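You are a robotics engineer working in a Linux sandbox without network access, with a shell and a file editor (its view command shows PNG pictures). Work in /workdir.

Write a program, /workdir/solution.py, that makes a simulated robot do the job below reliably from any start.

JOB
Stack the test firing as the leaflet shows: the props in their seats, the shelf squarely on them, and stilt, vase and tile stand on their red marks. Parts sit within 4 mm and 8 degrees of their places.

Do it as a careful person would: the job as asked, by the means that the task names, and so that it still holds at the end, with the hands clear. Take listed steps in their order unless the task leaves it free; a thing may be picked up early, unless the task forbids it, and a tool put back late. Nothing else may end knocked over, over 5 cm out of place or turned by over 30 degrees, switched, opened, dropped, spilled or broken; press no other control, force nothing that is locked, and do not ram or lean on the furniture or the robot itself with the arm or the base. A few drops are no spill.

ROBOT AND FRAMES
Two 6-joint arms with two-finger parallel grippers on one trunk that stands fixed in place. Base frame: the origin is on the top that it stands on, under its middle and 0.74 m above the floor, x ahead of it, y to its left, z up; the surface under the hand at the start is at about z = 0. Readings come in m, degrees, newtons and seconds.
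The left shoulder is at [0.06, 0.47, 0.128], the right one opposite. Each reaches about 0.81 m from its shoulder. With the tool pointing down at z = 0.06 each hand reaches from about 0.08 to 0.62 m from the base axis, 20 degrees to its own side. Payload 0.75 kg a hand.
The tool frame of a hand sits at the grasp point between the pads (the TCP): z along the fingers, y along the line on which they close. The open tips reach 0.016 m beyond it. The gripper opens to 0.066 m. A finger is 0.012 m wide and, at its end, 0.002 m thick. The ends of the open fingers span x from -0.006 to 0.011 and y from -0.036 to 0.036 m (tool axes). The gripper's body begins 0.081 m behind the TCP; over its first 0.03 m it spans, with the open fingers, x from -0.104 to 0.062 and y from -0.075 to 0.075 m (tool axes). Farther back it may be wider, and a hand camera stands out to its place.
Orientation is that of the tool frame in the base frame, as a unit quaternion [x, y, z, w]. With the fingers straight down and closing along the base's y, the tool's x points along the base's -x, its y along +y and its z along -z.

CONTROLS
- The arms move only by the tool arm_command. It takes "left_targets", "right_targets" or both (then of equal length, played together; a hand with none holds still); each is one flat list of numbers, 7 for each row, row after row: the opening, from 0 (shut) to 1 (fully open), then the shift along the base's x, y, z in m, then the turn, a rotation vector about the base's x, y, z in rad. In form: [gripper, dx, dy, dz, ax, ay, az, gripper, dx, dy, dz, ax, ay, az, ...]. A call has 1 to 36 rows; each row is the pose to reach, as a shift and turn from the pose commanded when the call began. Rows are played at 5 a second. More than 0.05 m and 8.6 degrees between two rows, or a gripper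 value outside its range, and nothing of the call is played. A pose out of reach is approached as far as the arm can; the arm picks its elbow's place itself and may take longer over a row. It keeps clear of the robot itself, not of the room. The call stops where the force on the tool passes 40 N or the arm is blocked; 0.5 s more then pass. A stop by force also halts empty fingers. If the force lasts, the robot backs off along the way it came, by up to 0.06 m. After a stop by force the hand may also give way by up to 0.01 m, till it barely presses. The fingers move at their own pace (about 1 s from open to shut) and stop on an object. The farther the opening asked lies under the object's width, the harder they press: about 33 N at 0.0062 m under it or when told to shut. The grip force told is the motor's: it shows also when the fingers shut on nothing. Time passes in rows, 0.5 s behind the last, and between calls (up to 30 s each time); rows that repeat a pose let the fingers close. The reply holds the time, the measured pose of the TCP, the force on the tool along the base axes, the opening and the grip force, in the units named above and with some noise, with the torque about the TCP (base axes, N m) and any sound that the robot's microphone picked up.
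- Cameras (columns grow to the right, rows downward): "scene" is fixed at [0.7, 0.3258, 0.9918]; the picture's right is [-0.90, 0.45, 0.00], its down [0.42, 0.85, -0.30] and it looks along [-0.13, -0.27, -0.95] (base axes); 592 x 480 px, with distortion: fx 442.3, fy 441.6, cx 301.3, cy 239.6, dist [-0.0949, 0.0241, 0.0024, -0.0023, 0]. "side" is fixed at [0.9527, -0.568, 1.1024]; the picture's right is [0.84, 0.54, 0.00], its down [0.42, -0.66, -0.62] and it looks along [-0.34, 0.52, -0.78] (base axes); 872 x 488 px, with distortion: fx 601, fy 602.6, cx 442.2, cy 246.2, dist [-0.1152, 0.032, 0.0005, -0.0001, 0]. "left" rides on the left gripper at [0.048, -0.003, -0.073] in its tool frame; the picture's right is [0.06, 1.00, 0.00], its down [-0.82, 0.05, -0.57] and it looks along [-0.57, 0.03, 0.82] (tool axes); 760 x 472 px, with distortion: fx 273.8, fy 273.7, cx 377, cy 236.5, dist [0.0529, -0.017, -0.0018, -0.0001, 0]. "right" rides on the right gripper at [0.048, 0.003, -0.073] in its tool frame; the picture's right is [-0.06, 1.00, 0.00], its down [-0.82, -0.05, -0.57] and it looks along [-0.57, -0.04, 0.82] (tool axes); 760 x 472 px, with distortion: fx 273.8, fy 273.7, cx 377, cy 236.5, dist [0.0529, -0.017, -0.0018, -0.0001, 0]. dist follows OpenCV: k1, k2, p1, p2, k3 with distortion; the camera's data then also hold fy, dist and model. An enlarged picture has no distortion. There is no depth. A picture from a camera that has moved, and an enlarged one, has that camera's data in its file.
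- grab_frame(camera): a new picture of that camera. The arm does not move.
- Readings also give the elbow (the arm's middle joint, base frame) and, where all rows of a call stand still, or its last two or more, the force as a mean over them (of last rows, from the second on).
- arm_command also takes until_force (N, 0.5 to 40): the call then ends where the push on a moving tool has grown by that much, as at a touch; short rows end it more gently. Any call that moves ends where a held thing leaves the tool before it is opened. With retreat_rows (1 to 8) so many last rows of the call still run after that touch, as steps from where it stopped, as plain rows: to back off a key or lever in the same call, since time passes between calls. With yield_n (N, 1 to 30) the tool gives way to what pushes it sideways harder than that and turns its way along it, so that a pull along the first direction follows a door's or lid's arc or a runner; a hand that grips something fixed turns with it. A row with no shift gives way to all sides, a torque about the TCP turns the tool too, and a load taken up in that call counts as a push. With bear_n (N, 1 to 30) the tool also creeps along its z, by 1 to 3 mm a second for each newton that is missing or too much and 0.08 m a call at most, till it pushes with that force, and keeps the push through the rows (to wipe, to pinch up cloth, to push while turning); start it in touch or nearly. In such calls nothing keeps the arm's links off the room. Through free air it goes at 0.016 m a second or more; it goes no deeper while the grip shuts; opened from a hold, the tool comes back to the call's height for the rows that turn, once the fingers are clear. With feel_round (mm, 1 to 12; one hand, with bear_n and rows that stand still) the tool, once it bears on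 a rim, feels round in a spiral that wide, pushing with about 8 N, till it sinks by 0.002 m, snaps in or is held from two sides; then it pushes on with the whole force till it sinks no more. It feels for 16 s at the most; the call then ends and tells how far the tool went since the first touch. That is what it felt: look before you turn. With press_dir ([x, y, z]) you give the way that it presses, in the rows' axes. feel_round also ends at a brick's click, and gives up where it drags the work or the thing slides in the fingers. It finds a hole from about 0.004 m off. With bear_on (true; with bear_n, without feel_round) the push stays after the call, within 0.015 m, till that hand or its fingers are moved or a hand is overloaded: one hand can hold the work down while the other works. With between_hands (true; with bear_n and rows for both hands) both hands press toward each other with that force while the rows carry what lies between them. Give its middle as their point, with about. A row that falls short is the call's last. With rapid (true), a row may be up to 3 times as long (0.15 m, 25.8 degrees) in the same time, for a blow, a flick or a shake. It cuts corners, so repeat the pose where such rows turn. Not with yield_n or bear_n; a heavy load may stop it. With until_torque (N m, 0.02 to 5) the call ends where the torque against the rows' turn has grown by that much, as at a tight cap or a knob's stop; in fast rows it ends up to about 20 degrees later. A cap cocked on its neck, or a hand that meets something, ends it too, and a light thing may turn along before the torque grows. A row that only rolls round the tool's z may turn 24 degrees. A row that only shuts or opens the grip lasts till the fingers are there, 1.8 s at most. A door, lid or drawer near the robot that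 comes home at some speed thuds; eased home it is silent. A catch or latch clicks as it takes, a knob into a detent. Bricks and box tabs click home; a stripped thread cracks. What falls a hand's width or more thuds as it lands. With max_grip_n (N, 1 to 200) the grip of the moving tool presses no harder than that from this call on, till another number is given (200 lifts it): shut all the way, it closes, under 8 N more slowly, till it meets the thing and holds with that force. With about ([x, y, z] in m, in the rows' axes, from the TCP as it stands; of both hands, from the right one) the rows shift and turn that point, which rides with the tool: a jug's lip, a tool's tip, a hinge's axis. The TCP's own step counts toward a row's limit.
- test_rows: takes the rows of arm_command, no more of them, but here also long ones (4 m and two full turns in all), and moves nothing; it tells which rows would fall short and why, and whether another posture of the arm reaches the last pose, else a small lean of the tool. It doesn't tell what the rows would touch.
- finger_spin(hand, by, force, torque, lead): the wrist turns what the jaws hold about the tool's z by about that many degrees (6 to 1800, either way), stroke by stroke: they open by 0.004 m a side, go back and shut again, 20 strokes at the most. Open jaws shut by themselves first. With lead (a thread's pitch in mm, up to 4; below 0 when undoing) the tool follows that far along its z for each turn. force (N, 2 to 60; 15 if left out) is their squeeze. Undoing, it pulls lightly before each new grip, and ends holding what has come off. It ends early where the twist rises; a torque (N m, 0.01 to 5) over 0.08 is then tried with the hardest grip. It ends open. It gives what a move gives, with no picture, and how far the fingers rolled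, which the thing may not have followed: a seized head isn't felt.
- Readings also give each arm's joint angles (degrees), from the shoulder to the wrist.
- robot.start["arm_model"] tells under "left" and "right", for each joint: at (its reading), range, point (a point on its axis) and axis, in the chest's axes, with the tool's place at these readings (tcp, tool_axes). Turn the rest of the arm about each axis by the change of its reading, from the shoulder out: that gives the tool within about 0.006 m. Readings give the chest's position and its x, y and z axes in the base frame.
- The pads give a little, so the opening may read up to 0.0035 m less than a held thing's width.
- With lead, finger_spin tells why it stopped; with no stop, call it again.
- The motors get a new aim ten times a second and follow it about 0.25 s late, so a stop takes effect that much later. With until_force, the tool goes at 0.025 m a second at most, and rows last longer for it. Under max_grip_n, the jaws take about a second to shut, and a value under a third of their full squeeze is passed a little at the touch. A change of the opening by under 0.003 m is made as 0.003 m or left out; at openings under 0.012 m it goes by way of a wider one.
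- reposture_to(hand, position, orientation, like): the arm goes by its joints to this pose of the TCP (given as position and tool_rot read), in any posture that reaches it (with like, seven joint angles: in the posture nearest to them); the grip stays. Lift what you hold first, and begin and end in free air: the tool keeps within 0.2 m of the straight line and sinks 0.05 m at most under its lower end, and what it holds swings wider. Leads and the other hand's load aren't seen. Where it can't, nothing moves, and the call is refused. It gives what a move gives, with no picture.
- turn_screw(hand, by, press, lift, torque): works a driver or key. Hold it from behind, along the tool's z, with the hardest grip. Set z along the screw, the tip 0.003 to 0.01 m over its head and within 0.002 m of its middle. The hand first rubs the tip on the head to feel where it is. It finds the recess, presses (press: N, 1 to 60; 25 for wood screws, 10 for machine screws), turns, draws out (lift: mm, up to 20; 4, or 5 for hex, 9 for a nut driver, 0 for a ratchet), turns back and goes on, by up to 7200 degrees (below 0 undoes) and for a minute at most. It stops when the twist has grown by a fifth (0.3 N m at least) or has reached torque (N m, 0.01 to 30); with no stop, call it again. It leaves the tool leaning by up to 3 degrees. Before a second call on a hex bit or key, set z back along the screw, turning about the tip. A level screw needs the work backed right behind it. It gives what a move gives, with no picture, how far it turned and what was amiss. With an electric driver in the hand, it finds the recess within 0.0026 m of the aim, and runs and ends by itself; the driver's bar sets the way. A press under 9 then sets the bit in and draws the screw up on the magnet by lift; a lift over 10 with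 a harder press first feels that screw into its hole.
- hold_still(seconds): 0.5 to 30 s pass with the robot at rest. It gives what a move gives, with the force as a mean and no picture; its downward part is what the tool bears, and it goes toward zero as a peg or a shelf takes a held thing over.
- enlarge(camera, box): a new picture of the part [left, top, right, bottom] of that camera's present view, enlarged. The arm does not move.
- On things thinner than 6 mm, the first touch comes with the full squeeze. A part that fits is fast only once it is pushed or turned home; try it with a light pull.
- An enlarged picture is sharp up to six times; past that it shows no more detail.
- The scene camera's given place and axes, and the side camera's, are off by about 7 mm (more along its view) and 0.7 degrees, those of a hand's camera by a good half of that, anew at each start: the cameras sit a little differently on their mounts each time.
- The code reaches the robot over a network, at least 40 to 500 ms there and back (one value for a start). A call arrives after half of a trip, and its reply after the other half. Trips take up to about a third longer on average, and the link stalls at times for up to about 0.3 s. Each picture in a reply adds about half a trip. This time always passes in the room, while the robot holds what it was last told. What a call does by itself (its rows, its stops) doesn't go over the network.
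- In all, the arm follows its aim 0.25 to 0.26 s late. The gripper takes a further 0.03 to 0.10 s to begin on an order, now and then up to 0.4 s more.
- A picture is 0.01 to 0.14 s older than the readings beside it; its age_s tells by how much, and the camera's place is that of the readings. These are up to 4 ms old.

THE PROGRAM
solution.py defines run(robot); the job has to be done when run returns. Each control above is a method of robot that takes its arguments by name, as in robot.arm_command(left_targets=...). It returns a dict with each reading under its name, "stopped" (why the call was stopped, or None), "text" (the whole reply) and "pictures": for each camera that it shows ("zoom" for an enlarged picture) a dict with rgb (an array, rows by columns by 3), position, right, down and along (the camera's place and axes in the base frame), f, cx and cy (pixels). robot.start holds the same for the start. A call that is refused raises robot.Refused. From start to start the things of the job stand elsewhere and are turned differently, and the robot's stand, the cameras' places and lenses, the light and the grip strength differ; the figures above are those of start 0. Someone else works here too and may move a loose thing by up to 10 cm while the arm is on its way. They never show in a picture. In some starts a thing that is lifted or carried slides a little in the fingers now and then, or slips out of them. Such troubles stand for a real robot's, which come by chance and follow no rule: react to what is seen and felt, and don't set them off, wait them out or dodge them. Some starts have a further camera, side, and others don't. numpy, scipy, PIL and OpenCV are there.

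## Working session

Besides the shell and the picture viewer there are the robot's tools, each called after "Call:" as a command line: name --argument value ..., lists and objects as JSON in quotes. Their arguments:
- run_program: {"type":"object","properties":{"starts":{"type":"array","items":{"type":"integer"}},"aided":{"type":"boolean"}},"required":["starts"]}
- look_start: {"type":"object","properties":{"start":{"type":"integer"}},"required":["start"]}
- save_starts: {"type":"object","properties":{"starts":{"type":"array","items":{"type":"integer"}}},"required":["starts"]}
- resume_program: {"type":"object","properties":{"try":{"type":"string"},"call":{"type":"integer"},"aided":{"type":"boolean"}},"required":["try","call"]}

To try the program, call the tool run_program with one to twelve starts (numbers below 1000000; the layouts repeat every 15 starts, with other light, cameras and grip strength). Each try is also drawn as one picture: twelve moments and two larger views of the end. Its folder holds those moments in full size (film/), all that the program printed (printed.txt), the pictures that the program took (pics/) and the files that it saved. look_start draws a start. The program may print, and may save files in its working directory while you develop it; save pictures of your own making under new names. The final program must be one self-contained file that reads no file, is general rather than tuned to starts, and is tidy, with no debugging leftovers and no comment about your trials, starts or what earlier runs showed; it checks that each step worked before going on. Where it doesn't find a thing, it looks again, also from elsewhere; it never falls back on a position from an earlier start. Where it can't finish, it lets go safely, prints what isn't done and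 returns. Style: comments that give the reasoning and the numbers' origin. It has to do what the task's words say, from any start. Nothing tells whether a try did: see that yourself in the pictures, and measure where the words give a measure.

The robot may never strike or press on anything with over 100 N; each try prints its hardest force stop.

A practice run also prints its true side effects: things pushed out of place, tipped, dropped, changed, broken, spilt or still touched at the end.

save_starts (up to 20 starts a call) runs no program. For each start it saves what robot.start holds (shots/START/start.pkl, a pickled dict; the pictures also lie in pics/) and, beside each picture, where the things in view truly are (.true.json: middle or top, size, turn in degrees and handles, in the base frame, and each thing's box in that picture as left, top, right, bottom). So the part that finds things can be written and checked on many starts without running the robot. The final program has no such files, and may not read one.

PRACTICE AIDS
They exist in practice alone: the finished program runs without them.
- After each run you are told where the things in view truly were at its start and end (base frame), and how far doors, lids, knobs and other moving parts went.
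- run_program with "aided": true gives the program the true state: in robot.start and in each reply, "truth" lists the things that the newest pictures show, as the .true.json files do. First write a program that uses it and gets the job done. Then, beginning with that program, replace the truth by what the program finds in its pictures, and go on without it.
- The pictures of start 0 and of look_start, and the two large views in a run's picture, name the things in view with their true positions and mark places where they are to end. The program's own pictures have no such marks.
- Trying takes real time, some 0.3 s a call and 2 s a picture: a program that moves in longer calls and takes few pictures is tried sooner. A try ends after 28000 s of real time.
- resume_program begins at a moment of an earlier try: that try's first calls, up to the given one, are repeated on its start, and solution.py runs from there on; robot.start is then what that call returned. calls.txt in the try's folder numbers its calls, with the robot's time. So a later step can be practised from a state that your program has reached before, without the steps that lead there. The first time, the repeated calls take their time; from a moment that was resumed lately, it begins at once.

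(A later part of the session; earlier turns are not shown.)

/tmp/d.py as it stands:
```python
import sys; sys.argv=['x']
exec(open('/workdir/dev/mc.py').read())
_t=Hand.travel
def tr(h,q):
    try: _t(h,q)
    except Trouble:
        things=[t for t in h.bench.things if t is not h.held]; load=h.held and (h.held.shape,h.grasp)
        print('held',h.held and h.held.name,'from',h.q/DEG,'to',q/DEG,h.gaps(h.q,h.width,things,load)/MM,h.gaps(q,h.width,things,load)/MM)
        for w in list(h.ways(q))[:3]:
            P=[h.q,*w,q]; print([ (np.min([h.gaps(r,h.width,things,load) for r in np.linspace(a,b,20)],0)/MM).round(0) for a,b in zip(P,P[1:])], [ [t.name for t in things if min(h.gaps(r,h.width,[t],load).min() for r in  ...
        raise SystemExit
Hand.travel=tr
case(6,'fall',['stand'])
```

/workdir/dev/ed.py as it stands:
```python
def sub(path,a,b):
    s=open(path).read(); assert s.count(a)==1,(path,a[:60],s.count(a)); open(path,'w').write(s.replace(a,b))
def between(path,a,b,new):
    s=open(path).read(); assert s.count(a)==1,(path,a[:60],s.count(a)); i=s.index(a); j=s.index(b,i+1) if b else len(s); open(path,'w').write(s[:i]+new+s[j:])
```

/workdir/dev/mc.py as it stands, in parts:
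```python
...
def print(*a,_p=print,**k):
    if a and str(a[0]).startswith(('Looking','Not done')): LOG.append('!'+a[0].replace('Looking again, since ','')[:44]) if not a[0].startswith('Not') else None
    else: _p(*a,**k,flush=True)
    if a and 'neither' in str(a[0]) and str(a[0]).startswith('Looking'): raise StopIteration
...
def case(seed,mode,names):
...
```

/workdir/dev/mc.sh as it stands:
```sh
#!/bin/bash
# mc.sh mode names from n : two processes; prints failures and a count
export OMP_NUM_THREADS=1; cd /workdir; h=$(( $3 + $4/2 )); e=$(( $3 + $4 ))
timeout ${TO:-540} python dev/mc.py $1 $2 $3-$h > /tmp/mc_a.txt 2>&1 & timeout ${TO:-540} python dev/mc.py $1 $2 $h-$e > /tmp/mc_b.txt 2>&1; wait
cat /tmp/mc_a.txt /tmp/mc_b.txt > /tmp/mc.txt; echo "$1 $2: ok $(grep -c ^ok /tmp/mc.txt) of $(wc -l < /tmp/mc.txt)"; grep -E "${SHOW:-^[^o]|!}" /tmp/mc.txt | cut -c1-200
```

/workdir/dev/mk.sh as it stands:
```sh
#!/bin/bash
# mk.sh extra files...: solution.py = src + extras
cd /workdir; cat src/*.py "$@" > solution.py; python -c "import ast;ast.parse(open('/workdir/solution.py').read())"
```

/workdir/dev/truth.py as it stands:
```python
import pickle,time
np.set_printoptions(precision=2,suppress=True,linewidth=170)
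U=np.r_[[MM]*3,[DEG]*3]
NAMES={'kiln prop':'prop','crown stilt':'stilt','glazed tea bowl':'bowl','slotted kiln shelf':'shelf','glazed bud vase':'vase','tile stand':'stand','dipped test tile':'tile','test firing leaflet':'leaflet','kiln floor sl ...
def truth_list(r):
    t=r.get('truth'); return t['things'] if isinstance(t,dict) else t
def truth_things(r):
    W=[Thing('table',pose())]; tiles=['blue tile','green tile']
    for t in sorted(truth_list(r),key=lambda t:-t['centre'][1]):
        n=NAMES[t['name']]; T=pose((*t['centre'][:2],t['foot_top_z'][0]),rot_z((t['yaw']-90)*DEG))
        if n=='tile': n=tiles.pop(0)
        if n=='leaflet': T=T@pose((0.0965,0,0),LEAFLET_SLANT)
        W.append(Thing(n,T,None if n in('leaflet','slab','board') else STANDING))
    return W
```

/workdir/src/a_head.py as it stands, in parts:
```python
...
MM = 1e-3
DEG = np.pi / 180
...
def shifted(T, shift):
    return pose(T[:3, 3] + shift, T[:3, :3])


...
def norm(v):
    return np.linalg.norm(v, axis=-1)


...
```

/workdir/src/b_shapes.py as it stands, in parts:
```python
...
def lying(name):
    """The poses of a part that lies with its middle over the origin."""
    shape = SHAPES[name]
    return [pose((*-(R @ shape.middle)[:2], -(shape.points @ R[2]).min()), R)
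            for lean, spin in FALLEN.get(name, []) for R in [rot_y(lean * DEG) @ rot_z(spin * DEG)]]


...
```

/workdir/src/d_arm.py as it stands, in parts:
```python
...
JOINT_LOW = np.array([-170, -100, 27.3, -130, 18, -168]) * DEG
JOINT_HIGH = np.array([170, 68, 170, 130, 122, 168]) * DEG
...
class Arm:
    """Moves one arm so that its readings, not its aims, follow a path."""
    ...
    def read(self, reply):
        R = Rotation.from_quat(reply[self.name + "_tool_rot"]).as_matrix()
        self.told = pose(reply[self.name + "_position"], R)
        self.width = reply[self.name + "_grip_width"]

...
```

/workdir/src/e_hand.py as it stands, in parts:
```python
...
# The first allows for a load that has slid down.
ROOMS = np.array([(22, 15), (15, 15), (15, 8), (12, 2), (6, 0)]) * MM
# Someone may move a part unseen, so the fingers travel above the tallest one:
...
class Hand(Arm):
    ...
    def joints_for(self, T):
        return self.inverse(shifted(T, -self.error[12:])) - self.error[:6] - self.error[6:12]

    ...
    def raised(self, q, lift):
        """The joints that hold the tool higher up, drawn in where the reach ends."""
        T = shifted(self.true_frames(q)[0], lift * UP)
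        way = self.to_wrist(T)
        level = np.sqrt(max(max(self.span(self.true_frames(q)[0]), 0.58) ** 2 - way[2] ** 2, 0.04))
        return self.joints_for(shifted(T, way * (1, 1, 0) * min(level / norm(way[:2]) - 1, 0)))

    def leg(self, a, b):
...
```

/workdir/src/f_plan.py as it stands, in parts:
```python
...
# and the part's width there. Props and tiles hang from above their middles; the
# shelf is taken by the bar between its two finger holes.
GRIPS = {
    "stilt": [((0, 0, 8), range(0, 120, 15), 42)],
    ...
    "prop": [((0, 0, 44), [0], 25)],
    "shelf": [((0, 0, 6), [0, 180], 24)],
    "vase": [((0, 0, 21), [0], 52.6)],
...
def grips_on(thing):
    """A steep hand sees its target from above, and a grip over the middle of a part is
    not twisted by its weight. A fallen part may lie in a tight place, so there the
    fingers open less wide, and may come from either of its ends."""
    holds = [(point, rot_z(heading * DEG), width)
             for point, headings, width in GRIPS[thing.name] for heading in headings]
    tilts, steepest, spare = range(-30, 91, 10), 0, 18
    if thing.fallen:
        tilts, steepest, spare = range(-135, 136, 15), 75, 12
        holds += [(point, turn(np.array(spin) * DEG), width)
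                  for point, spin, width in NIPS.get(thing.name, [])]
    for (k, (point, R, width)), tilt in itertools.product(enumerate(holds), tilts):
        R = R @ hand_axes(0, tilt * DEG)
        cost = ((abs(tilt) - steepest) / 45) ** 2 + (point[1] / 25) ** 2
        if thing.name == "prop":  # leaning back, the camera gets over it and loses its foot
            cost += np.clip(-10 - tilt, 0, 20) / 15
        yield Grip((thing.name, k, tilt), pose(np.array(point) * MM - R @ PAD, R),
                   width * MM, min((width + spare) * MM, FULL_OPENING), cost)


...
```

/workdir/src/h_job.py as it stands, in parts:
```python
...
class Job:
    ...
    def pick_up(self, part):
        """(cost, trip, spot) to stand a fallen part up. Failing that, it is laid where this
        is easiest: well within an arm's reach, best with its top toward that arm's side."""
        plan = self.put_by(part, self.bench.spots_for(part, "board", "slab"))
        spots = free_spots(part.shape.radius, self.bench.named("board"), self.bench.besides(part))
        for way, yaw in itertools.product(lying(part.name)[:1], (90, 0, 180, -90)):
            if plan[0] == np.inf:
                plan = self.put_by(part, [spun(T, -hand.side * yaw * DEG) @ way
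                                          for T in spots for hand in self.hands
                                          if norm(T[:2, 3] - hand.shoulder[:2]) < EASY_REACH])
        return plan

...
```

```bash
cd /workdir; python3 - <<'E'
import sys; sys.path.insert(0,'dev')
from ed import *
sub('src/h_job.py',"itertools.product(lying(part.name)[:1], (90, 0, 180, -90))","itertools.product(lying(part.name), (90, 0, 180, -90))")
sub('src/f_plan.py',"range(-135, 136, 15), 75, 12","range(-165, 181, 15), 75, 12")
E
cat dev/drop.py dev/dropjob.py;  WAY=2 SHOW=. TO=500 dev/mc.sh fall stand 0 8
```

```text
# development only: let parts go during their first travel
DROP={}   # name -> row
_travel=Hand.travel
def travel(h,q):
    if not (h.held and DROP.get(h.held.name)): return _travel(h,q)
    row=DROP[h.held.name].pop(0); spy=h.robot; real=spy.__getattr__('arm_command'); name=h.held.name; w=h.width
    def cmd(**kw):
        (key,v),=kw.items(); v=np.reshape(v,(-1,7))[:row+3].copy(); v[row:,0]=min((w+0.012)/0.066,1); r=real(**{key:v.ravel().tolist()})
        return {**r,'stopped':'dev drop'}
    spy.arm_command=cmd
    try: _travel(h,q)
    except Trouble:
        del spy.__dict__['arm_command']; z=h.held.p[2]; h.play([h.aimed]*8); spy.grab_frame(camera='scene')
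        ts=[t for t in spy.truth if NAMES[t['name']]==name.split()[-1]]
        say(f"DROPPED {name} row {row} z {z:.3f} "+' '.join(f"{np.array(t['centre']).round(3).tolist()} y{t['yaw']} t{t['tilt']}" for t in ts)); raise
Hand.travel=travel
_jr=Job.run
def _dj(job):
    rng=np.random.default_rng(int(abs(job.bench.robot.start['left_position'][0])*1e5))
    for n in ['green tile','blue tile',*rng.choice(['vase','prop','prop','bowl','stand','stilt','shelf'],2,replace=False)]: DROP[n]=[int(rng.integers(3,12))]
    say('PLAN',DROP); _jr(job)
Job.run=_dj
fall stand: ok 6 of 8
ok   0 L12 stand [  30. -169.] -67 standR-135w26:5 standR-90w26:0 standR-60w26:1 126s
ok   1 L7 stand [  24. -157.] 112 standR165w26:8 standR75w26:4 64s
ok   2 L12 stand [ -12. -268.] -144 standR-120w26:4 standR-60w26:1 46s
FAIL 3 L12 stand [  21. -199.] 34 standR-120w26:6 !cannot reach. 60s
ok   4 L10 stand [ -20. -156.] -46 standR-150w26:6 standR165w26:7 standR75w26:3 164s
ok   5 L10 stand [ -17. -193.] 18 standR150w26:4 standR-60w26:2 !the right arm finds no clear way. standR-60w26:2 !the right arm finds no clear way. standR-60w26:2 91s
ok   6 L6 stand [  17. -158.] -62 standR165w26:7 standR-90w26:0 standR-60w26:1 86s
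FAIL 7 L14 stand [  -1. -146.] 108 !neither hand can move the stand as needed. 9s
```

```bash
cd /workdir; export OMP_NUM_THREADS=1; sed -i "s/^case(6/case(int(os.environ['S'])/" /tmp/d.py; (WAY=2 S=5 python /tmp/d.py > /tmp/a.txt 2>&1 &
cat > /tmp/e.py <<'E'
import sys,traceback; sys.argv=['x']
exec(open('/workdir/dev/mc.py').read())
_f=Arm.follow
def f(s,legs,free=True):
    try: _f(s,legs,free)
    except Trouble:
        print(s.q/DEG,np.array([l[-1] for l in legs])/DEG,[x.name for x in traceback.extract_stack()[-6:]]); N[0]+=1
        if N[0]>3: raise SystemExit
        raise
N=[0]; Arm.follow=f
case(3,'fall',['stand'])
E
WAY=2 python /tmp/e.py > /tmp/b.txt 2>&1; wait); cat /tmp/a.txt /tmp/b.txt
```

```text
held None from [  28.76   50.56   37.59   15.78  117.77 -147.08] to [  28.76   52.42   37.59   15.52  115.99 -147.64] [10.38 30.  ] [ 7.04 30.  ]
[array([10., 30.]), array([10., 30.]), array([ 5., 30.])] [[], [], []]
[array([10., 30.]), array([10., 30.]), array([ 5., 30.])] [[], [], []]
[array([10., 30.]), array([17., 30.]), array([ 5., 30.])] [[], [], []]
[ 49.57  49.45  47.65 -19.68 105.7  -41.95] [[ 49.57  49.18  46.73 -19.8  106.82 -42.37]
 [ 36.29  -1.22  44.96  -0.28 128.68 -18.77]
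 [-17.74 -17.5   97.53   0.    99.97 -17.74]
 [-17.74 -18.34 107.16   0.    91.18 -17.74]] ['case', 'run', 'take_stock', 'travel', 'follow', 'f']
[ 49.57  49.45  47.65 -19.68 105.7  -41.95] [[ 49.57  49.18  46.73 -19.8  106.82 -42.37]
 [ 36.29  -1.22  44.96  -0.28 128.68 -18.77]
 [-17.74 -17.5   97.53   0.    99.97 -17.74]
 [-17.74 -18.34 107.16   0.    91.18 -17.74]] ['case', 'run', 'take_stock', 'travel', 'follow', 'f']
[ 49.57  49.45  47.65 -19.68 105.7  -41.95] [[ 49.57  49.18  46.73 -19.8  106.82 -42.37]
 [ 36.29  -1.22  44.96  -0.28 128.68 -18.77]
 [-17.74 -17.5   97.53   0.    99.97 -17.74]
 [-17.74 -18.34 107.16   0.    91.18 -17.74]] ['case', 'run', 'take_stock', 'travel', 'follow', 'f']
[ 49.57  49.45  47.65 -19.68 105.7  -41.95] [[ 49.57  49.18  46.73 -19.8  106.82 -42.37]
 [ 36.29  -1.22  44.96  -0.28 128.68 -18.77]
 [-17.74 -17.5   97.53   0.    99.97 -17.74]
 [-17.74 -18.34 107.16   0.    91.18 -17.74]] ['case', 'run', 'take_stock', 'travel', 'follow', 'f']
```

```bash
cd /workdir; python3 - <<'E'
import sys; sys.path.insert(0,'dev')
from ed import *
sub('src/e_hand.py','''        return self.joints_for(shifted(T, way * (1, 1, 0) * min(level / norm(way[:2]) - 1, 0)))
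''','''        T = shifted(T, way * (1, 1, 0) * min(level / norm(way[:2]) - 1, 0))
        return np.clip(self.joints_for(T), np.minimum(JOINT_LOW, q), np.maximum(JOINT_HIGH, q))
''')
sub('src/e_hand.py','(12, 2), (6, 0)]) * MM','(12, 2), (6, 0), (3, 0), (0, 0)]) * MM')
E
export OMP_NUM_THREADS=1; (WAY=2 python dev/mc.py fall stand 3-4 & WAY=2 python dev/mc.py fall stand 5-6; wait); WAY=0 python dev/mc.py fall stand 6-7;  WAY=0 TO=200 SHOW=. dev/mc.sh fall bowl 0 8
```

```text
ok   3 L12 stand [  21. -199.] 34 standR-120w26:6 standR-60w26:1 50s
ok   5 L10 stand [ -17. -193.] 18 standR150w26:4 standR-60w26:2 55s
ok   6 L6 stand [ -97. -171.] -117 standR-60w26:2 4s
fall bowl: ok 7 of 8
ok   0 L12 bowl [ 99. 225.] -67 bowlL75w57:2 2s
FAIL 1 L7 bowl [57. 82.] 112 !neither hand can move the bowl as needed. 6s
ok   2 L12 bowl [ 55. 119.] -144 bowlL-45w57:2 2s
ok   3 L12 bowl [ 91. 202.] 34 bowlL60w57:2 1s
ok   4 L10 bowl [129. 216.] -141 bowlL60w57:0 1s
ok   5 L10 bowl [ 40. 169.] 19 bowlL75w57:2 2s
ok   6 L6 bowl [ 97. 273.] 19 bowlL75w57:2 1s
ok   7 L14 bowl [ 35. 105.] 108 bowlL-60w57:3 2s
```

```bash
cd /workdir; TO=270 dev/mc.sh fall prop,vase 0 24;  TO=270 dev/mc.sh drop stilt,bowl,prop,vase,stand,shelf 0 50
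```

```text
fall prop,vase: ok 23 of 24
FAIL 22 L11 prop [  53. -120.] 172 propR30w25:0 !neither hand can move the prop as needed. 10s
drop stilt,bowl,prop,vase,stand,shelf: ok 46 of 50
FAIL 7 L14 shelf [ 75. 182.] 40 !neither hand can move the shelf as needed. 1s
FAIL 15 L13 shelf [ 76. 204.] -127 !neither hand can move the shelf as needed. 1s
FAIL 27 L0 shelf [ 57. 202.] -10 !neither hand can move the shelf as needed. 0s
FAIL 37 L2 shelf [ 62. 260.] 173 !neither hand can move the shelf as needed. 0s
```

```bash
cd /workdir; python3 - <<'E'
import sys; sys.path.insert(0,'dev')
from ed import *
sub('src/f_plan.py','''    "shelf": [((0, 0, 6), [0, 180], 24)],''','''    "shelf": [((0, 0, z), [0, 180], 24) for z in (6, 8)],''')
sub('src/f_plan.py','''# shelf is taken by the bar between its two finger holes.
''','''# shelf is taken by the bar between its two finger holes, higher up if it lies on a top.
''')
E
SHOW=. TO=270 dev/mc.sh drop shelf 0 16; cat dev/droponly.py
```

```text
drop shelf: ok 16 of 16
ok   0 L12 shelf [ 54. 222.] -1 shelfL0w24:1 1s
ok   1 L7 shelf [ 72. 210.] 114 shelfL0w24:1 1s
ok   2 L12 shelf [ 69. 215.] 179 shelfL0w24:1 1s
ok   3 L12 shelf [ 66. 242.] -35 shelfL0w24:1 1s
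ok   4 L10 shelf [ 44. 250.] 136 shelfL0w24:1 shelfL30w24:1 4s
ok   5 L10 shelf [ 77. 192.] 39 shelfL30w24:3 1s
ok   6 L6 shelf [ 71. 223.] 94 shelfL0w24:1 1s
ok   7 L14 shelf [ 75. 182.] 40 shelfL-10w24:2 1s
ok   8 L10 shelf [ 57. 203.] 7 shelfL30w24:3 1s
ok   9 L6 shelf [ 84. 201.] 20 shelfL0w24:1 1s
ok   10 L11 shelf [ 62. 206.] -152 shelfL0w24:1 1s
ok   11 L2 shelf [ 60. 221.] 128 shelfL0w24:1 1s
ok   12 L9 shelf [ 88. 175.] 95 shelfL0w24:1 1s
ok   13 L13 shelf [ 67. 203.] -151 shelfL0w24:1 1s
ok   14 L2 shelf [ 77. 205.] -161 shelfL0w24:1 1s
ok   15 L13 shelf [ 76. 204.] -127 shelfL0w24:1 1s
def _only(job):
    rng=np.random.default_rng(int(abs(job.bench.robot.start['left_position'][0])*1e5)); b=job.bench
    job.take_stock()
    for name in ['green tile','vase','prop','blue tile','prop','stand','bowl','stilt','shelf','vase','prop']:
        try:
            parts=[p for p in b.named(name) if p.upright]
            trips=[best_trip(job.hands,p,p.T,p.T,b.besides(p)) for p in parts]
            trip=min(trips,key=lambda t:t.cost,default=None)
            if not trip or not trip.hand: say('SKIP',name); continue
            DROP[name]=[int(rng.integers(2,9))]; c=Carry(trip,False); FOCUS[0]=trip.thing; h=trip.hand
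            try:
                c.take(); way=b.named('slab')[0].p-h.tool[:3,3]; way[2]=0
                h.travel(h.raised(h.joints_for(shifted(h.tool,way*0.5)),0.07))
            except Trouble: c.give_back()
            job.take_stock()
            say('FOUND',name,[((p.middle-b.named('slab')[0].p+(0.435,0.09,0.012)).round(3).tolist(),round(lean_of(p.T)/DEG)) for p in b.named(name)])
        except Trouble: pass
Job.run=_only
```

```bash
cd /workdir; python3 - <<'E'
import sys; sys.path.insert(0,'dev')
from ed import *
sub('dev/dropjob.py',"['green tile','blue tile',*rng.choice(['vase','prop','prop','bowl','stand','stilt','shelf'],2,replace=False)]","['stand',rng.choice(['green tile','blue tile']),*rng.choice(['vase','prop','bowl','stilt','shelf'],2,replace=False)]")
sub('dev/dropjob.py',"rng.integers(3,12)","rng.integers(4,13)")
E
dev/mk.sh dev/truth.py dev/trace.py dev/drop.py dev/dropjob.py
```

```text
(no output)
```

Call:
run_program --starts '[0,1,4,6,8,10,11,13]' --aided true

```text
start 0: the program ran to its end; ended at 825 s after 397 calls; force stops 0; side effects: none; picture: runs/040_start0/film.png
truly, at the start (base frame, m): kiln prop middle [0.54, -0.205, 0.044], turned 90.0 degrees; kiln prop middle [0.528, -0.143, 0.044], turned 90.0 degrees; kiln prop middle [0.54, -0.081, 0.044], turned 90.0 degrees; crown stilt middle [0.54, 0.25, 0.019], turned 90.0 degrees; glazed tea bowl middle [0.54, 0.345, 0.03], turned 90.0 degrees; slotted kiln shelf middle [0.4, 0.325, 0.047], turned 90.0 degrees; glazed bud vase middle [0.385, -0.2, 0.047], turned 90.0 degrees; tile stand middle [0.457, -0.11, 0.021], turned 90.0 degrees; dipped test tile middle [0.37, -0.06, 0.042], turned 90.0 degrees; dipped test tile middle [0.37, -0.12, 0.042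], turned 90.0 degrees; test firing leaflet middle [0.181, 0.025, 0.133], turned 89.0 degrees; kiln floor slab middle [0.435, 0.09, 0.027], turned 90.0 degrees; kiln ware board middle [0.455, 0.09, 0.021], turned 90.0 degrees
truly, at the end (base frame, m): kiln prop middle [0.478, 0.027, 0.07], turned 169.0 degrees; kiln prop middle [0.388, 0.09, 0.07], turned 180.0 degrees; kiln prop middle [0.477, 0.152, 0.07], turned 5.0 degrees; crown stilt middle [0.454, 0.09, 0.049], turned -151.0 degrees; glazed tea bowl middle [0.454, 0.09, 0.074], turned 145.0 degrees; slotted kiln shelf middle [0.436, 0.09, 0.107], turned 90.0 degrees; glazed bud vase middle [0.385, -0.2, 0.047], turned 107.0 degrees; tile stand middle [0.457, -0.11, 0.021], turned 90.0 degrees; dipped test tile middle [0.37, -0.06, 0.042], turned 90.0 degrees; dipped test tile middle [0.37, -0.12, 0.042], turned 90.0 degrees
Looking again, since the bowl is not where it was.
Looking again, since the right arm stopped: dev drop.
Looking again, since the right arm stopped: dev drop.
Looking again, since the vase is not where it was.
Looking again, since the vase is not where it was.
Looking again, since the vase is not where it was.
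Looking again, since the vase is not where it was.
Looking again, since the vase is not where it was.
Looking again, since the vase is not where it was.
Looking again, since the vase is not where it was.
Looking again, since the vase is not where it was.
Looking again, since the vase is not where it was.
Not done: the vase on the shelf.
Not done: the stand on the shelf.
Not done: the green tile on the stand.
Not done: the blue tile on the stand.
looks 85 real 841 cpu 180

start 1: the program ran to its end; ended at 1061 s after 476 calls; force stops 0; side effects: none; picture: runs/040_start1/film.png
truly, at the start (base frame, m): kiln prop middle [0.54, -0.205, 0.044], turned 90.0 degrees; kiln prop middle [0.528, -0.143, 0.044], turned 90.0 degrees; kiln prop middle [0.54, -0.081, 0.044], turned 90.0 degrees; crown stilt middle [0.54, 0.25, 0.019], turned 90.0 degrees; glazed tea bowl middle [0.54, 0.345, 0.03], turned 90.0 degrees; slotted kiln shelf middle [0.4, 0.325, 0.047], turned 90.0 degrees; glazed bud vase middle [0.385, -0.2, 0.047], turned 90.0 degrees; tile stand middle [0.457, -0.11, 0.021], turned 90.0 degrees; dipped test tile middle [0.37, -0.06, 0.042], turned 90.0 degrees; dipped test tile middle [0.37, -0.12, 0.042], turned 90.0 degrees; test firing leaflet middle [0.19, 0.134, 0.133], turned 88.0 degrees; kiln floor slab middle [0.435, 0.09, 0.027], turned 90.0 degrees; kiln ware board middle [0.455, 0.09, 0.021], turned 90.0 degrees
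truly, at the end (base frame, m): kiln prop middle [0.478, 0.028, 0.07], turned 66.0 degrees; kiln prop middle [0.388, 0.09, 0.07], turned 150.0 degrees; kiln prop middle [0.477, 0.152, 0.07], turned 126.0 degrees; crown stilt middle [0.454, 0.089, 0.049], turned 90.0 degrees; glazed tea bowl middle [0.454, 0.089, 0.074], turned -70.0 degrees; slotted kiln shelf middle [0.436, 0.091, 0.107], turned 90.0 degrees; glazed bud vase middle [0.4, 0.091, 0.147], turned 17.0 degrees; tile stand middle [0.408, -0.089, 0.021], turned 88.0 degrees; dipped test tile middle [0.37, -0.06, 0.042], turned 90.0 degrees; dipped test tile middle [0.37, -0.12, 0.042], turned 90.0 degrees
Looking again, since the left arm stopped: dev drop.
Looking again, since the right arm stopped: stopped in row 7 (right hand): the held thing left the tool; the commanded pose is now the measured one.
Looking again, since the left arm stopped: dev drop.
Looking again, since the right arm stopped: dev drop.
Looking again, since the stand is not where it was.
Looking again, since neither hand can move the stand as needed.
Looking again, since neither hand can move the stand as needed.
Looking again, since neither hand can move the stand as needed.
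Looking again, since neither hand can move the stand as needed.
Looking again, since neither hand can move the stand as needed.
Looking again, since neither hand can move the stand as needed.
Looking again, since neither hand can move the stand as needed.
Looking again, since neither hand can move the stand as needed.
Not done: the stand on the shelf.
Not done: the green tile on the stand.
Not done: the blue tile on the stand.
looks 92 real 1324 cpu 321

start 4: the program ran to its end; ended at 1413 s after 607 calls; force stops 0; side effects: none; picture: runs/040_start4/film.png
truly, at the start (base frame, m): kiln prop middle [0.54, -0.205, 0.044], turned 90.0 degrees; kiln prop middle [0.528, -0.143, 0.044], turned 90.0 degrees; kiln prop middle [0.54, -0.081, 0.044], turned 90.0 degrees; crown stilt middle [0.54, 0.25, 0.019], turned 90.0 degrees; glazed tea bowl middle [0.54, 0.345, 0.03], turned 90.0 degrees; slotted kiln shelf middle [0.4, 0.325, 0.047], turned 90.0 degrees; glazed bud vase middle [0.385, -0.2, 0.047], turned 90.0 degrees; tile stand middle [0.457, -0.11, 0.021], turned 90.0 degrees; dipped test tile middle [0.37, -0.06, 0.042], turned 90.0 degrees; dipped test tile middle [0.37, -0.12, 0.042], turned 90.0 degrees; test firing leaflet middle [0.181, 0.018, 0.133], turned 94.0 degrees; kiln floor slab middle [0.435, 0.09, 0.027], turned 90.0 degrees; kiln ware board middle [0.455, 0.09, 0.021], turned 90.0 degrees
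truly, at the end (base frame, m): kiln prop middle [0.389, 0.091, 0.07], turned 60.0 degrees; kiln prop middle [0.479, 0.03, 0.07], turned 60.0 degrees; kiln prop middle [0.478, 0.153, 0.07], turned 84.0 degrees; crown stilt middle [0.453, 0.091, 0.049], turned -24.0 degrees; glazed tea bowl middle [0.453, 0.092, 0.074], turned -24.0 degrees; slotted kiln shelf middle [0.436, 0.09, 0.107], turned 90.0 degrees; glazed bud vase middle [0.399, 0.091, 0.147], turned 80.0 degrees; tile stand middle [0.476, 0.091, 0.121], turned 90.0 degrees; dipped test tile middle [0.476, 0.073, 0.142], turned -90.0 degrees; dipped test tile middle [0.476, 0.109, 0.142], turned 90.0 degrees
Looking again, since the right arm stopped: dev drop.
Looking again, since the left arm stopped: dev drop.
Looking again, since the right arm stopped: dev drop.
Looking again, since the right arm stopped: dev drop.
looks 141 real 1596 cpu 392

start 6: the program ran to its end; ended at 1455 s after 646 calls; force stops 0; side effects: none; picture: runs/040_start6/film.png
truly, at the start (base frame, m): kiln prop middle [0.54, -0.205, 0.044], turned 90.0 degrees; kiln prop middle [0.528, -0.143, 0.044], turned 90.0 degrees; kiln prop middle [0.54, -0.081, 0.044], turned 90.0 degrees; crown stilt middle [0.54, 0.25, 0.019], turned 90.0 degrees; glazed tea bowl middle [0.54, 0.345, 0.03], turned 90.0 degrees; slotted kiln shelf middle [0.4, 0.325, 0.047], turned 90.0 degrees; glazed bud vase middle [0.385, -0.2, 0.047], turned 90.0 degrees; tile stand middle [0.457, -0.11, 0.021], turned 90.0 degrees; dipped test tile middle [0.37, -0.06, 0.042], turned 90.0 degrees; dipped test tile middle [0.37, -0.12, 0.042], turned 90.0 degrees; test firing leaflet middle [0.174, 0.041, 0.133], turned 85.0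 degrees; kiln floor slab middle [0.435, 0.09, 0.027], turned 90.0 degrees; kiln ware board middle [0.455, 0.09, 0.021], turned 90.0 degrees
truly, at the end (base frame, m): kiln prop middle [0.478, 0.029, 0.07], turned 110.0 degrees; kiln prop middle [0.389, 0.091, 0.07], turned 132.0 degrees; kiln prop middle [0.478, 0.152, 0.07], turned -170.0 degrees; crown stilt middle [0.453, 0.091, 0.049], turned -38.0 degrees; glazed tea bowl middle [0.454, 0.09, 0.074], turned -114.0 degrees; slotted kiln shelf middle [0.436, 0.089, 0.107], turned 90.0 degrees; glazed bud vase middle [0.4, 0.09, 0.147], turned -47.0 degrees; tile stand middle [0.476, 0.09, 0.121], turned 90.0 degrees; dipped test tile middle [0.476, 0.072, 0.142], turned 90.0 degrees; dipped test tile middle [0.476, 0.108, 0.142], turned 90.0 degrees
Looking again, since the left arm stopped: dev drop.
Looking again, since the left arm stopped: dev drop.
Looking again, since the right arm stopped: dev drop.
Looking again, since the left arm stopped: dev drop.
Looking again, since the green tile is not where it was.
looks 148 real 1690 cpu 430

start 8: the program ran to its end; ended at 1175 s after 584 calls; force stops 0; side effects: none; picture: runs/040_start8/film.png
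truly, at the start (base frame, m): kiln prop middle [0.54, -0.205, 0.044], turned 90.0 degrees; kiln prop middle [0.528, -0.143, 0.044], turned 90.0 degrees; kiln prop middle [0.54, -0.081, 0.044], turned 90.0 degrees; crown stilt middle [0.54, 0.25, 0.019], turned 90.0 degrees; glazed tea bowl middle [0.54, 0.345, 0.03], turned 90.0 degrees; slotted kiln shelf middle [0.4, 0.325, 0.047], turned 90.0 degrees; glazed bud vase middle [0.385, -0.2, 0.047], turned 90.0 degrees; tile stand middle [0.457, -0.11, 0.021], turned 90.0 degrees; dipped test tile middle [0.37, -0.06, 0.042], turned 90.0 degrees; dipped test tile middle [0.37, -0.12, 0.042], turned 90.0 degrees; kiln floor slab middle [0.435, 0.09, 0.027], turned 90.0 degrees; test firing leaflet middle [0.164, 0.157, 0.133], turned 91.0 degrees; kiln ware board middle [0.455, 0.09, 0.021], turned 90.0 degrees
truly, at the end (base frame, m): kiln prop middle [0.478, 0.028, 0.07], turned -179.0 degrees; kiln prop middle [0.388, 0.09, 0.07], turned 148.0 degrees; kiln prop middle [0.477, 0.152, 0.07], turned -155.0 degrees; crown stilt middle [0.453, 0.091, 0.049], turned -30.0 degrees; glazed tea bowl middle [0.453, 0.091, 0.074], turned -149.0 degrees; slotted kiln shelf middle [0.435, 0.09, 0.107], turned 90.0 degrees; glazed bud vase middle [0.398, 0.091, 0.147], turned -40.0 degrees; tile stand middle [0.475, 0.091, 0.121], turned 89.0 degrees; dipped test tile middle [0.475, 0.073, 0.142], turned 89.0 degrees; dipped test tile middle [0.475, 0.109, 0.142], turned 89.0 degrees; test firing leaflet middle [0.164, 0.157, 0.133], turned 91.0 degrees
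Looking again, since the left arm stopped: dev drop.
Looking again, since the right arm stopped: dev drop.
Looking again, since the vase is not where it was.
Looking again, since the right arm stopped: dev drop.
Looking again, since the right arm stopped: dev drop.
looks 131 real 1407 cpu 332

start 10: the program ran to its end; ended at 1195 s after 536 calls; force stops 0; side effects: none; picture: runs/040_start10/film.png
truly, at the start (base frame, m): kiln prop middle [0.54, -0.305, 0.044], turned 90.0 degrees; kiln prop middle [0.528, -0.243, 0.044], turned 90.0 degrees; kiln prop middle [0.54, -0.181, 0.044], turned 90.0 degrees; crown stilt middle [0.54, 0.15, 0.019], turned 90.0 degrees; glazed tea bowl middle [0.54, 0.245, 0.03], turned 90.0 degrees; slotted kiln shelf middle [0.4, 0.225, 0.047], turned 90.0 degrees; glazed bud vase middle [0.385, -0.3, 0.047], turned 90.0 degrees; tile stand middle [0.457, -0.21, 0.021], turned 90.0 degrees; dipped test tile middle [0.37, -0.16, 0.042], turned 90.0 degrees; dipped test tile middle [0.37, -0.22, 0.042], turned 90.0 degrees; test firing leaflet middle [0.186, 0.094, 0.133], turned 92.0 degrees; kiln floor slab middle [0.435, -0.01, 0.027], turned 90.0 degrees; kiln ware board middle [0.455, -0.01, 0.021], turned 90.0 degrees
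truly, at the end (base frame, m): kiln prop middle [0.477, -0.071, 0.07], turned 177.0 degrees; kiln prop middle [0.389, -0.009, 0.07], turned 121.0 degrees; kiln prop middle [0.477, 0.052, 0.07], turned 141.0 degrees; crown stilt middle [0.454, -0.011, 0.049], turned 105.0 degrees; glazed tea bowl middle [0.455, -0.012, 0.074], turned 30.0 degrees; slotted kiln shelf middle [0.436, -0.011, 0.107], turned 90.0 degrees; glazed bud vase middle [0.4, -0.012, 0.147], turned 102.0 degrees; tile stand middle [0.476, -0.011, 0.121], turned 88.0 degrees; dipped test tile middle [0.475, -0.03, 0.142], turned 89.0 degrees; dipped test tile middle [0.477, 0.006, 0.142], turned 88.0 degrees
Looking again, since the left arm stopped: dev drop.
Looking again, since the left arm stopped: dev drop.
Looking again, since the right arm stopped: dev drop.
Looking again, since the right arm stopped: stopped in row 20 (right hand): the held thing left the tool; the commanded pose is now the measured one.
Looking again, since the right arm stopped: dev drop.
looks 110 real 1251 cpu 261

start 11: the program ran to its end; ended at 1418 s after 590 calls; force stops 0; side effects: none; picture: runs/040_start11/film.png
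truly, at the start (base frame, m): kiln prop middle [0.54, -0.205, 0.044], turned 90.0 degrees; kiln prop middle [0.528, -0.143, 0.044], turned 90.0 degrees; kiln prop middle [0.54, -0.081, 0.044], turned 90.0 degrees; crown stilt middle [0.54, 0.25, 0.019], turned 90.0 degrees; glazed tea bowl middle [0.54, 0.345, 0.03], turned 90.0 degrees; slotted kiln shelf middle [0.4, 0.325, 0.047], turned 90.0 degrees; glazed bud vase middle [0.385, -0.2, 0.047], turned 90.0 degrees; tile stand middle [0.457, -0.11, 0.021], turned 90.0 degrees; dipped test tile middle [0.37, -0.06, 0.042], turned 90.0 degrees; dipped test tile middle [0.37, -0.12, 0.042], turned 90.0 degrees; test firing leaflet middle [0.18, 0.077, 0.133], turned 93.0 degrees; kiln floor slab middle [0.435, 0.09, 0.027], turned 90.0 degrees; kiln ware board middle [0.455, 0.09, 0.021], turned 90.0 degrees
truly, at the end (base frame, m): kiln prop middle [0.389, 0.09, 0.07], turned 131.0 degrees; kiln prop middle [0.477, 0.029, 0.07], turned 170.0 degrees; kiln prop middle [0.478, 0.152, 0.07], turned 91.0 degrees; crown stilt middle [0.453, 0.089, 0.049], turned -30.0 degrees; glazed tea bowl middle [0.453, 0.089, 0.074], turned -56.0 degrees; slotted kiln shelf middle [0.437, 0.091, 0.107], turned 90.0 degrees; glazed bud vase middle [0.399, 0.092, 0.147], turned -31.0 degrees; tile stand middle [0.477, 0.089, 0.121], turned 90.0 degrees; dipped test tile middle [0.346, -0.068, 0.025], turned 92.0 degrees; dipped test tile middle [0.477, 0.107, 0.142], turned 90.0 degrees
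Looking again, since the left arm stopped: dev drop.
Looking again, since the left arm stopped: dev drop.
Looking again, since the right arm stopped: dev drop.
Looking again, since the right arm stopped: dev drop.
Looking again, since the blue tile is not where it was.
Looking again, since the blue tile is not where it was.
Looking again, since the blue tile is not where it was.
Looking again, since the blue tile is not where it was.
Looking again, since the blue tile is not where it was.
Looking again, since the blue tile is not where it was.
Looking again, since the blue tile is not where it was.
Looking again, since the blue tile is not where it was.
Looking again, since the blue tile is not where it was.
Not done: the blue tile on the stand.
looks 125 real 1351 cpu 279

start 13: the program ran to its end; ended at 1391 s after 610 calls; force stops 0; side effects: none; picture: runs/040_start13/film.png
truly, at the start (base frame, m): kiln prop middle [0.54, -0.205, 0.044], turned 90.0 degrees; kiln prop middle [0.528, -0.143, 0.044], turned 90.0 degrees; kiln prop middle [0.54, -0.081, 0.044], turned 90.0 degrees; crown stilt middle [0.54, 0.25, 0.019], turned 90.0 degrees; glazed tea bowl middle [0.54, 0.345, 0.03], turned 90.0 degrees; slotted kiln shelf middle [0.4, 0.325, 0.047], turned 90.0 degrees; glazed bud vase middle [0.385, -0.2, 0.047], turned 90.0 degrees; tile stand middle [0.457, -0.11, 0.021], turned 90.0 degrees; dipped test tile middle [0.37, -0.06, 0.042], turned 90.0 degrees; dipped test tile middle [0.37, -0.12, 0.042], turned 90.0 degrees; test firing leaflet middle [0.172, 0.124, 0.133], turned 94.0 degrees; kiln floor slab middle [0.435, 0.09, 0.027], turned 90.0 degrees; kiln ware board middle [0.455, 0.09, 0.021], turned 90.0 degrees
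truly, at the end (base frame, m): kiln prop middle [0.389, 0.091, 0.07], turned -156.0 degrees; kiln prop middle [0.478, 0.029, 0.07], turned 41.0 degrees; kiln prop middle [0.478, 0.153, 0.07], turned 51.0 degrees; crown stilt middle [0.454, 0.09, 0.049], turned -150.0 degrees; glazed tea bowl middle [0.455, 0.09, 0.074], turned 70.0 degrees; slotted kiln shelf middle [0.436, 0.09, 0.107], turned 90.0 degrees; glazed bud vase middle [0.399, 0.091, 0.147], turned -20.0 degrees; tile stand middle [0.476, 0.09, 0.121], turned 89.0 degrees; dipped test tile middle [0.476, 0.073, 0.142], turned 89.0 degrees; dipped test tile middle [0.476, 0.109, 0.142], turned -91.0 degrees
Looking again, since the left arm stopped: dev drop.
Looking again, since the right arm stopped: dev drop.
Looking again, since the right arm stopped: dev drop.
Looking again, since the left arm stopped: dev drop.
looks 138 real 1837 cpu 571
```

```bash
cd /workdir; for s in 0 1 11; do echo == $s; grep -E "DROPPED|TRUE-MOVE" runs/040_start$s/trace.txt | cut -c1-170; done; echo; awk '/DROPPED vase/{f=1} f' runs/040_start0/trace.txt | grep -E "SURVEY|CARRY|look#" | cut -c1-220 | head -12; echo;  awk '/DROPPED stand/{f=1} f' runs/040_start1/trace.txt | grep -E "SURVEY|CARRY|look#" | cut -c1-220 | head -6; echo;  awk '/DROPPED blue/{f=1} f' runs/040_start11/trace.txt | grep -E "SURVEY|CARRY|look#" | cut -c1-220 | head -10
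```

```text
== 0
  TRUE-MOVE glazed tea bowl [0.5  0.26 0.03] yaw 95.0 tilt 0 t 154
DROPPED prop row 7 z 0.097 [0.54, -0.205, 0.044] y90.0 t0 [0.528, -0.143, 0.044] y90.0 t0 [0.533, -0.083, 0.044] y85.0 t0
DROPPED vase row 7 z 0.130 [0.385, -0.2, 0.047] y107.0 t0
== 1
DROPPED stilt row 7 z 0.095 [0.537, 0.251, 0.019] y96.0 t0
DROPPED shelf row 11 z 0.136 [0.429, 0.257, 0.047] y90.0 t0
DROPPED stand row 10 z 0.140 [0.466, -0.091, 0.021] y88.0 t0
  TRUE-MOVE tile stand [ 0.41 -0.09  0.02] yaw 88.0 tilt 0 t 996
== 11
DROPPED bowl row 9 z 0.098 [0.539, 0.341, 0.03] y86.0 t0
DROPPED shelf row 8 z 0.135 [0.409, 0.305, 0.047] y90.0 t0
DROPPED stand row 6 z 0.135 [0.457, -0.108, 0.021] y90.0 t0
DROPPED blue tile row 8 z 0.147 [0.346, -0.068, 0.025] y92.0 t112 [0.477, 0.107, 0.142] y90.0 t0

SURVEY#9 cpu 43 z8 missing [] new ['vase'] prop[-46.7  -0.2] prop[ 42.5 -62.2] shelf[0.5 0. ] stilt[18.6 -0. ] bowl[18.9 -0.2] prop[41.8 62.4]
CARRY vase right cost 1.2 tilt 50 w 53 call 310 t 574
  look#67 t615 r sh 0.79 corr [ 0.53 -0.13  0.09  0.12 -0.11 -0.21] cpu 0.5 | vase 121 0.22 e [2.3 3.8 4.2] -0.0 tl 0   LOW vase:121:0.22
  look#68 t618 r sh 0.78 corr [ 0.11  0.21 -0.01  0.02  0.08 -0.06] cpu 0.6 | vase 105 0.22 e [2.3 3.8 4.2] -0.0 tl 0   LOW vase:105:0.22
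SURVEY#10 cpu 1 z1 missing [] new [] prop[-46.7  -0.2] prop[ 42.5 -62.2] shelf[0.5 0. ] stilt[18.6 -0. ] bowl[18.9 -0.2] prop[41.8 62.4]
CARRY vase right cost 1.3 tilt 40 w 53 call 319 t 627
  look#69 t636 r sh 0.77 corr [ 0.25 -0.03  0.38  0.11  0.03 -0.06] cpu 0.5 | vase 119 0.22 e [2.3 3.7 4.2] -0.0 tl 0   LOW vase:119:0.22
  look#70 t639 r sh 0.79 corr [ 0.02  0.05 -0.    0.04  0.01 -0.14] cpu 0.7 | vase 122 0.24 e [2.3 3.7 4.2] -0.0 tl 0   LOW vase:122:0.24
SURVEY#11 cpu 1 z1 missing [] new [] prop[-46.7  -0.2] prop[ 42.5 -62.2] shelf[0.5 0. ] stilt[18.6 -0. ] bowl[18.9 -0.2] prop[41.8 62.4]
CARRY vase right cost 1.6 tilt -30 w 53 call 328 t 647
  look#71 t657 r sh 0.79 corr [ 1.01 -0.57  0.53  0.04 -0.11 -0.27] cpu 0.3 | vase 97 0.42 e [2.3 3.7 4.2] 0.0 tl 0   LOW vase:97:0.42
  look#72 t660 r sh 0.69 corr [ 0.   -0.16  0.16 -0.05 -0.07  0.01] cpu 5.2 | vase 131 0.32 e [2.3 3.7 4.2] 0.0 tl 0   LOW vase:131:0.32

SURVEY#12 cpu 1 z11 missing [] new ['stand'] vase[-35.4   0.5] prop[-46.7  -0.5] prop[41.9 61. ] bowl[19.  -1.6] stilt[18.3 -1.1] prop[ 42.5 -62.2] shelf[0.6 0. ]
CARRY stand right cost 4.0 tilt 50 w 26 call 435 t 974
  look#90 t992 r sh 0.88 corr [ 0.08  0.05  0.5   0.01 -0.15  0.08] cpu 0.5 | stand 96 0.96 e [-0.2  0.  -0. ] 0.2 tl 0   
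  look#91 t996 r sh 0.68 corr [ 0.27 -1.05  0.32 -0.    0.03 -0.07] cpu 8.0 | stand 78 0.04 e [57.8 -2.  -0. ] 0.2 tl 0   LOW stand:78:0.04
SURVEY#13 cpu 1 z9 missing [] new ['stand'] vase[-35.4   0.5] prop[-46.7  -0.5] prop[41.9 61. ] bowl[19.  -1.6] stilt[18.3 -1.1] prop[ 42.5 -62.2] shelf[0.6 0. ]
SURVEY#14 cpu 1 z1 missing [] new [] vase[-35.4   0.5] prop[-46.7  -0.5] prop[41.9 61. ] bowl[19.  -1.6] stilt[18.3 -1.1] prop[ 42.5 -62.2] shelf[0.6 0. ]

SURVEY#14 cpu 113 z27 missing [] new ['blue tile'] vase[-36.    1.7] prop[42.1 61.8] prop[ 41.5 -61.3] prop[-46.7   0.1] green[41.1 17. ] stilt[17.8 -0.6] bowl[17.6 -1.7] shelf[1.2 0.2] stand[41.6 -0.9]
CARRY blue tile right cost 2.2 tilt 60 w 7 call 498 t 1075
  look#107 t1174 r sh 0.80 corr [ 0.3  -0.44 -0.67 -0.05 -0.06 -0.03] cpu 0.4 | blue tile 62 0.10 e [ 0.7  4.1 13.2] 9.0 tl 112   LOW blue tile:62:0.10
  look#108 t1178 r sh 0.80 corr [ 0.31 -0.19 -0.12  0.02 -0.03 -0.01] cpu 0.7 | blue tile 60 0.25 e [ 0.7  4.1 13.2] 9.0 tl 112   LOW blue tile:60:0.25
SURVEY#15 cpu 1 z1 missing [] new [] vase[-36.    1.7] prop[42.1 61.8] prop[ 41.5 -61.3] prop[-46.7   0.1] green[41.1 17. ] stilt[17.8 -0.6] bowl[17.6 -1.7] shelf[1.2 0.2] stand[41.6 -0.9]
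CARRY blue tile right cost 2.3 tilt 60 w 7 call 508 t 1189
  look#109 t1202 r sh 0.78 corr [ 0.53 -0.48 -0.53 -0.03 -0.1  -0.11] cpu 0.5 | blue tile 69 0.06 e [ 0.8  4.1 13.2] 9.0 tl 112   LOW blue tile:69:0.06
  look#110 t1206 r sh 0.79 corr [ 0.17 -0.13  0.   -0.    0.01  0.11] cpu 0.7 | blue tile 65 0.06 e [ 0.8  4.1 13.2] 9.0 tl 112   LOW blue tile:65:0.06
SURVEY#16 cpu 1 z1 missing [] new [] vase[-36.    1.7] prop[42.1 61.8] prop[ 41.5 -61.3] prop[-46.7   0.1] green[41.1 17. ] stilt[17.8 -0.6] bowl[17.6 -1.7] shelf[1.2 0.2] stand[41.6 -0.9]
CARRY blue tile right cost 2.6 tilt 50 w 7 call 518 t 1217
```

```bash
cd /workdir; grep -h -B0 "TRUE-MOVE" runs/03[0-57]_*/trace.txt runs/040*/trace.txt | grep -E "tilt 0 " | awk '{$1="";print}' | grep -E "0.0[2-5]\]" | sed 's/ t [0-9]*$//' | sort | uniq -c | sort -k2 | head -50
```

```text
      1  crown stilt [0.45 0.16 0.05] yaw 73.0 tilt 0
      1  crown stilt [0.46 0.12 0.05] yaw 124.0 tilt 0
      1  crown stilt [0.48 0.18 0.02] yaw 89.0 tilt 0
      1  crown stilt [0.57 0.09 0.02] yaw 89.0 tilt 0
      1  dipped test tile [ 0.42 -0.17 0.04] yaw -86.0 tilt 0
      1  glazed bud vase [ 0.44 -0.18 0.05] yaw 92.0 tilt 0
      1  glazed bud vase [ 0.45 -0.18 0.05] yaw 89.0 tilt 0
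      1  glazed tea bowl [0.46 0.22 0.03] yaw -88.0 tilt 0
      1  glazed tea bowl [0.5 0.26 0.03] yaw 104.0 tilt 0
      1  glazed tea bowl [0.5 0.26 0.03] yaw 95.0 tilt 0
      1  glazed tea bowl [0.53 0.27 0.03] yaw 94.0 tilt 0
      2  kiln floor slab [0.43 0.09 0.03] yaw 90.0 tilt 0
      2  kiln ware board [0.46 0.09 0.02] yaw 90.0 tilt 0
      1  slotted kiln shelf [ 0.44 -0.01 0.05] yaw 95.0 tilt 0
      1  slotted kiln shelf [0.41 0.32 0.05] yaw 92.0 tilt 0
      1  tile stand [ 0.41 -0.09 0.02] yaw 88.0 tilt 0
      1  tile stand [ 0.41 -0.26 0.02] yaw 92.0 tilt 0
      1  tile stand [ 0.46 -0.11 0.04] yaw 90.0 tilt 0
      1  tile stand [ 0.48 -0.26 0.02] yaw 89.0 tilt 0
```

```bash
cd /workdir; TO=400 dev/mc.sh move stand 100 80
```

```text
move stand: ok 78 of 80
FAIL 133 L7 stand [ -53. -204.] 4 !neither hand can move the stand as needed. 3s
FAIL 146 L13 stand [ -41. -159.] -9 !neither hand can move the stand as needed. 3s
```

```bash
cd /workdir; grep -n "def grips_on" -A20 src/f_plan.py; grep -n "def unease" -A11 src/g_scene.py; grep -n "if sought and" -A5 src/e_hand.py; grep -n "def look():" -A12 src/h_job.py; grep -n "grip.key\|key\[" src/*.py dev/trace.py dev/mc.py | cut -c1-140
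```

```text
35:def grips_on(thing):
36-    """A steep hand sees its target from above, and a grip over the middle of a part is
37-    not twisted by its weight. A fallen part may lie in a tight place, so there the
38-    fingers open less wide, and may come from either of its ends."""
39-    holds = [(point, rot_z(heading * DEG), width)
40-             for point, headings, width in GRIPS[thing.name] for heading in headings]
41-    tilts, steepest, spare = range(-30, 91, 10), 0, 18
42-    if thing.fallen:
43-        tilts, steepest, spare = range(-165, 181, 15), 75, 12
44-        holds += [(point, turn(np.array(spin) * DEG), width)
45-                  for point, spin, width in NIPS.get(thing.name, [])]
46-    for (k, (point, R, width)), tilt in itertools.product(enumerate(holds), tilts):
47-        R = R @ hand_axes(0, tilt * DEG)
48-        cost = ((abs(tilt) - steepest) / 45) ** 2 + (point[1] / 25) ** 2
49-        if thing.name == "prop":  # leaning back, the camera gets over it and loses its foot
50-            cost += np.clip(-10 - tilt, 0, 20) / 15
51-        yield Grip((thing.name, k, tilt), pose(np.array(point) * MM - R @ PAD, R),
52-                   width * MM, min((width + spare) * MM, FULL_OPENING), cost)
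53-
54-
55-def alike_turns(shape):
209:    def unease(self, part):
210-        """What is taken off a part's match where it is sunk into a top, or would fall."""
211-        if any(norm(part.p - T[:3, 3]) < 6 * MM for T in self.sites(part.name)):
212-            return 0
213-        skin = apply(part.T, part.shape.skin)
214-        sunk = max(-clearance(skin, 0, self.named(*TOPS)) - 1 * MM, 0)
215-        touch = np.min([thing.distances(skin) for thing in self.things], 0) < 4 * MM
216-        borne = ((skin[touch] - part.middle)[:, :2] @ circle(1, n=8).T > -3 * MM).any(0).all()
217-        return sunk / (15 * MM) + 0.2 * (not (part.upright or borne))
218-
219-    def best_of(self, name, poses, view_of, spread=None):
220-        """The thing, fitted from the one of the poses that ends in the best match."""
156:        if sought and fit.seen[sought].share < GOOD_MATCH:
157-            aside = [np.r_[way, 0, 0, 0, 0] for way in [(0, 0), *circle(5 * MM, n=4)]]
158-            fit.seek(sought, aside, 16 * sought.doubt)
159-        for thing in watched:
160-            twin = fit.seen[thing]
161-            thing.points, thing.share = twin.points, twin.share
65:        def look():
66-            view = hand.look(thing).view
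67-            others = self.bench.besides(thing) + hand.fingers(hand.tool)
68-            turned = thing.fallen and other_way_round(view, others, thing)
69-            if turned:
70-                thing.T = turned.T
71-                raise Trouble(f"the {thing.name} lies the other way round")
72-            if not thing.in_sight:
73-                raise Trouble(f"the {thing.name} is not where it was")
74-            self.check_others()
75-
76-        hand.set_fingers(grip.opening)
77-        near = hand.joints_for(target(STAND_OFF))
src/f_plan.py:105:            cost, spins = grip.cost + 0.5 * hand.failures[grip.key] ** 2, []
src/h_job.py:40:            self.hand.failures[self.grip.key] += 1
dev/trace.py:67:    return f"CARRY {thing.name} {trip.hand.name} cost {trip.cost:.1f} tilt {trip.grip.key[2]} w {trip.grip.width/MM:.0f} cal
dev/mc.py:25:    CUR[0]=c; LOG.append(f"{c.thing.name[:5]}{c.hand.name[0].upper()}{c.grip.key[2]}w{c.grip.width*1000:.0f}:{c.trip.cost:.0f}"
```

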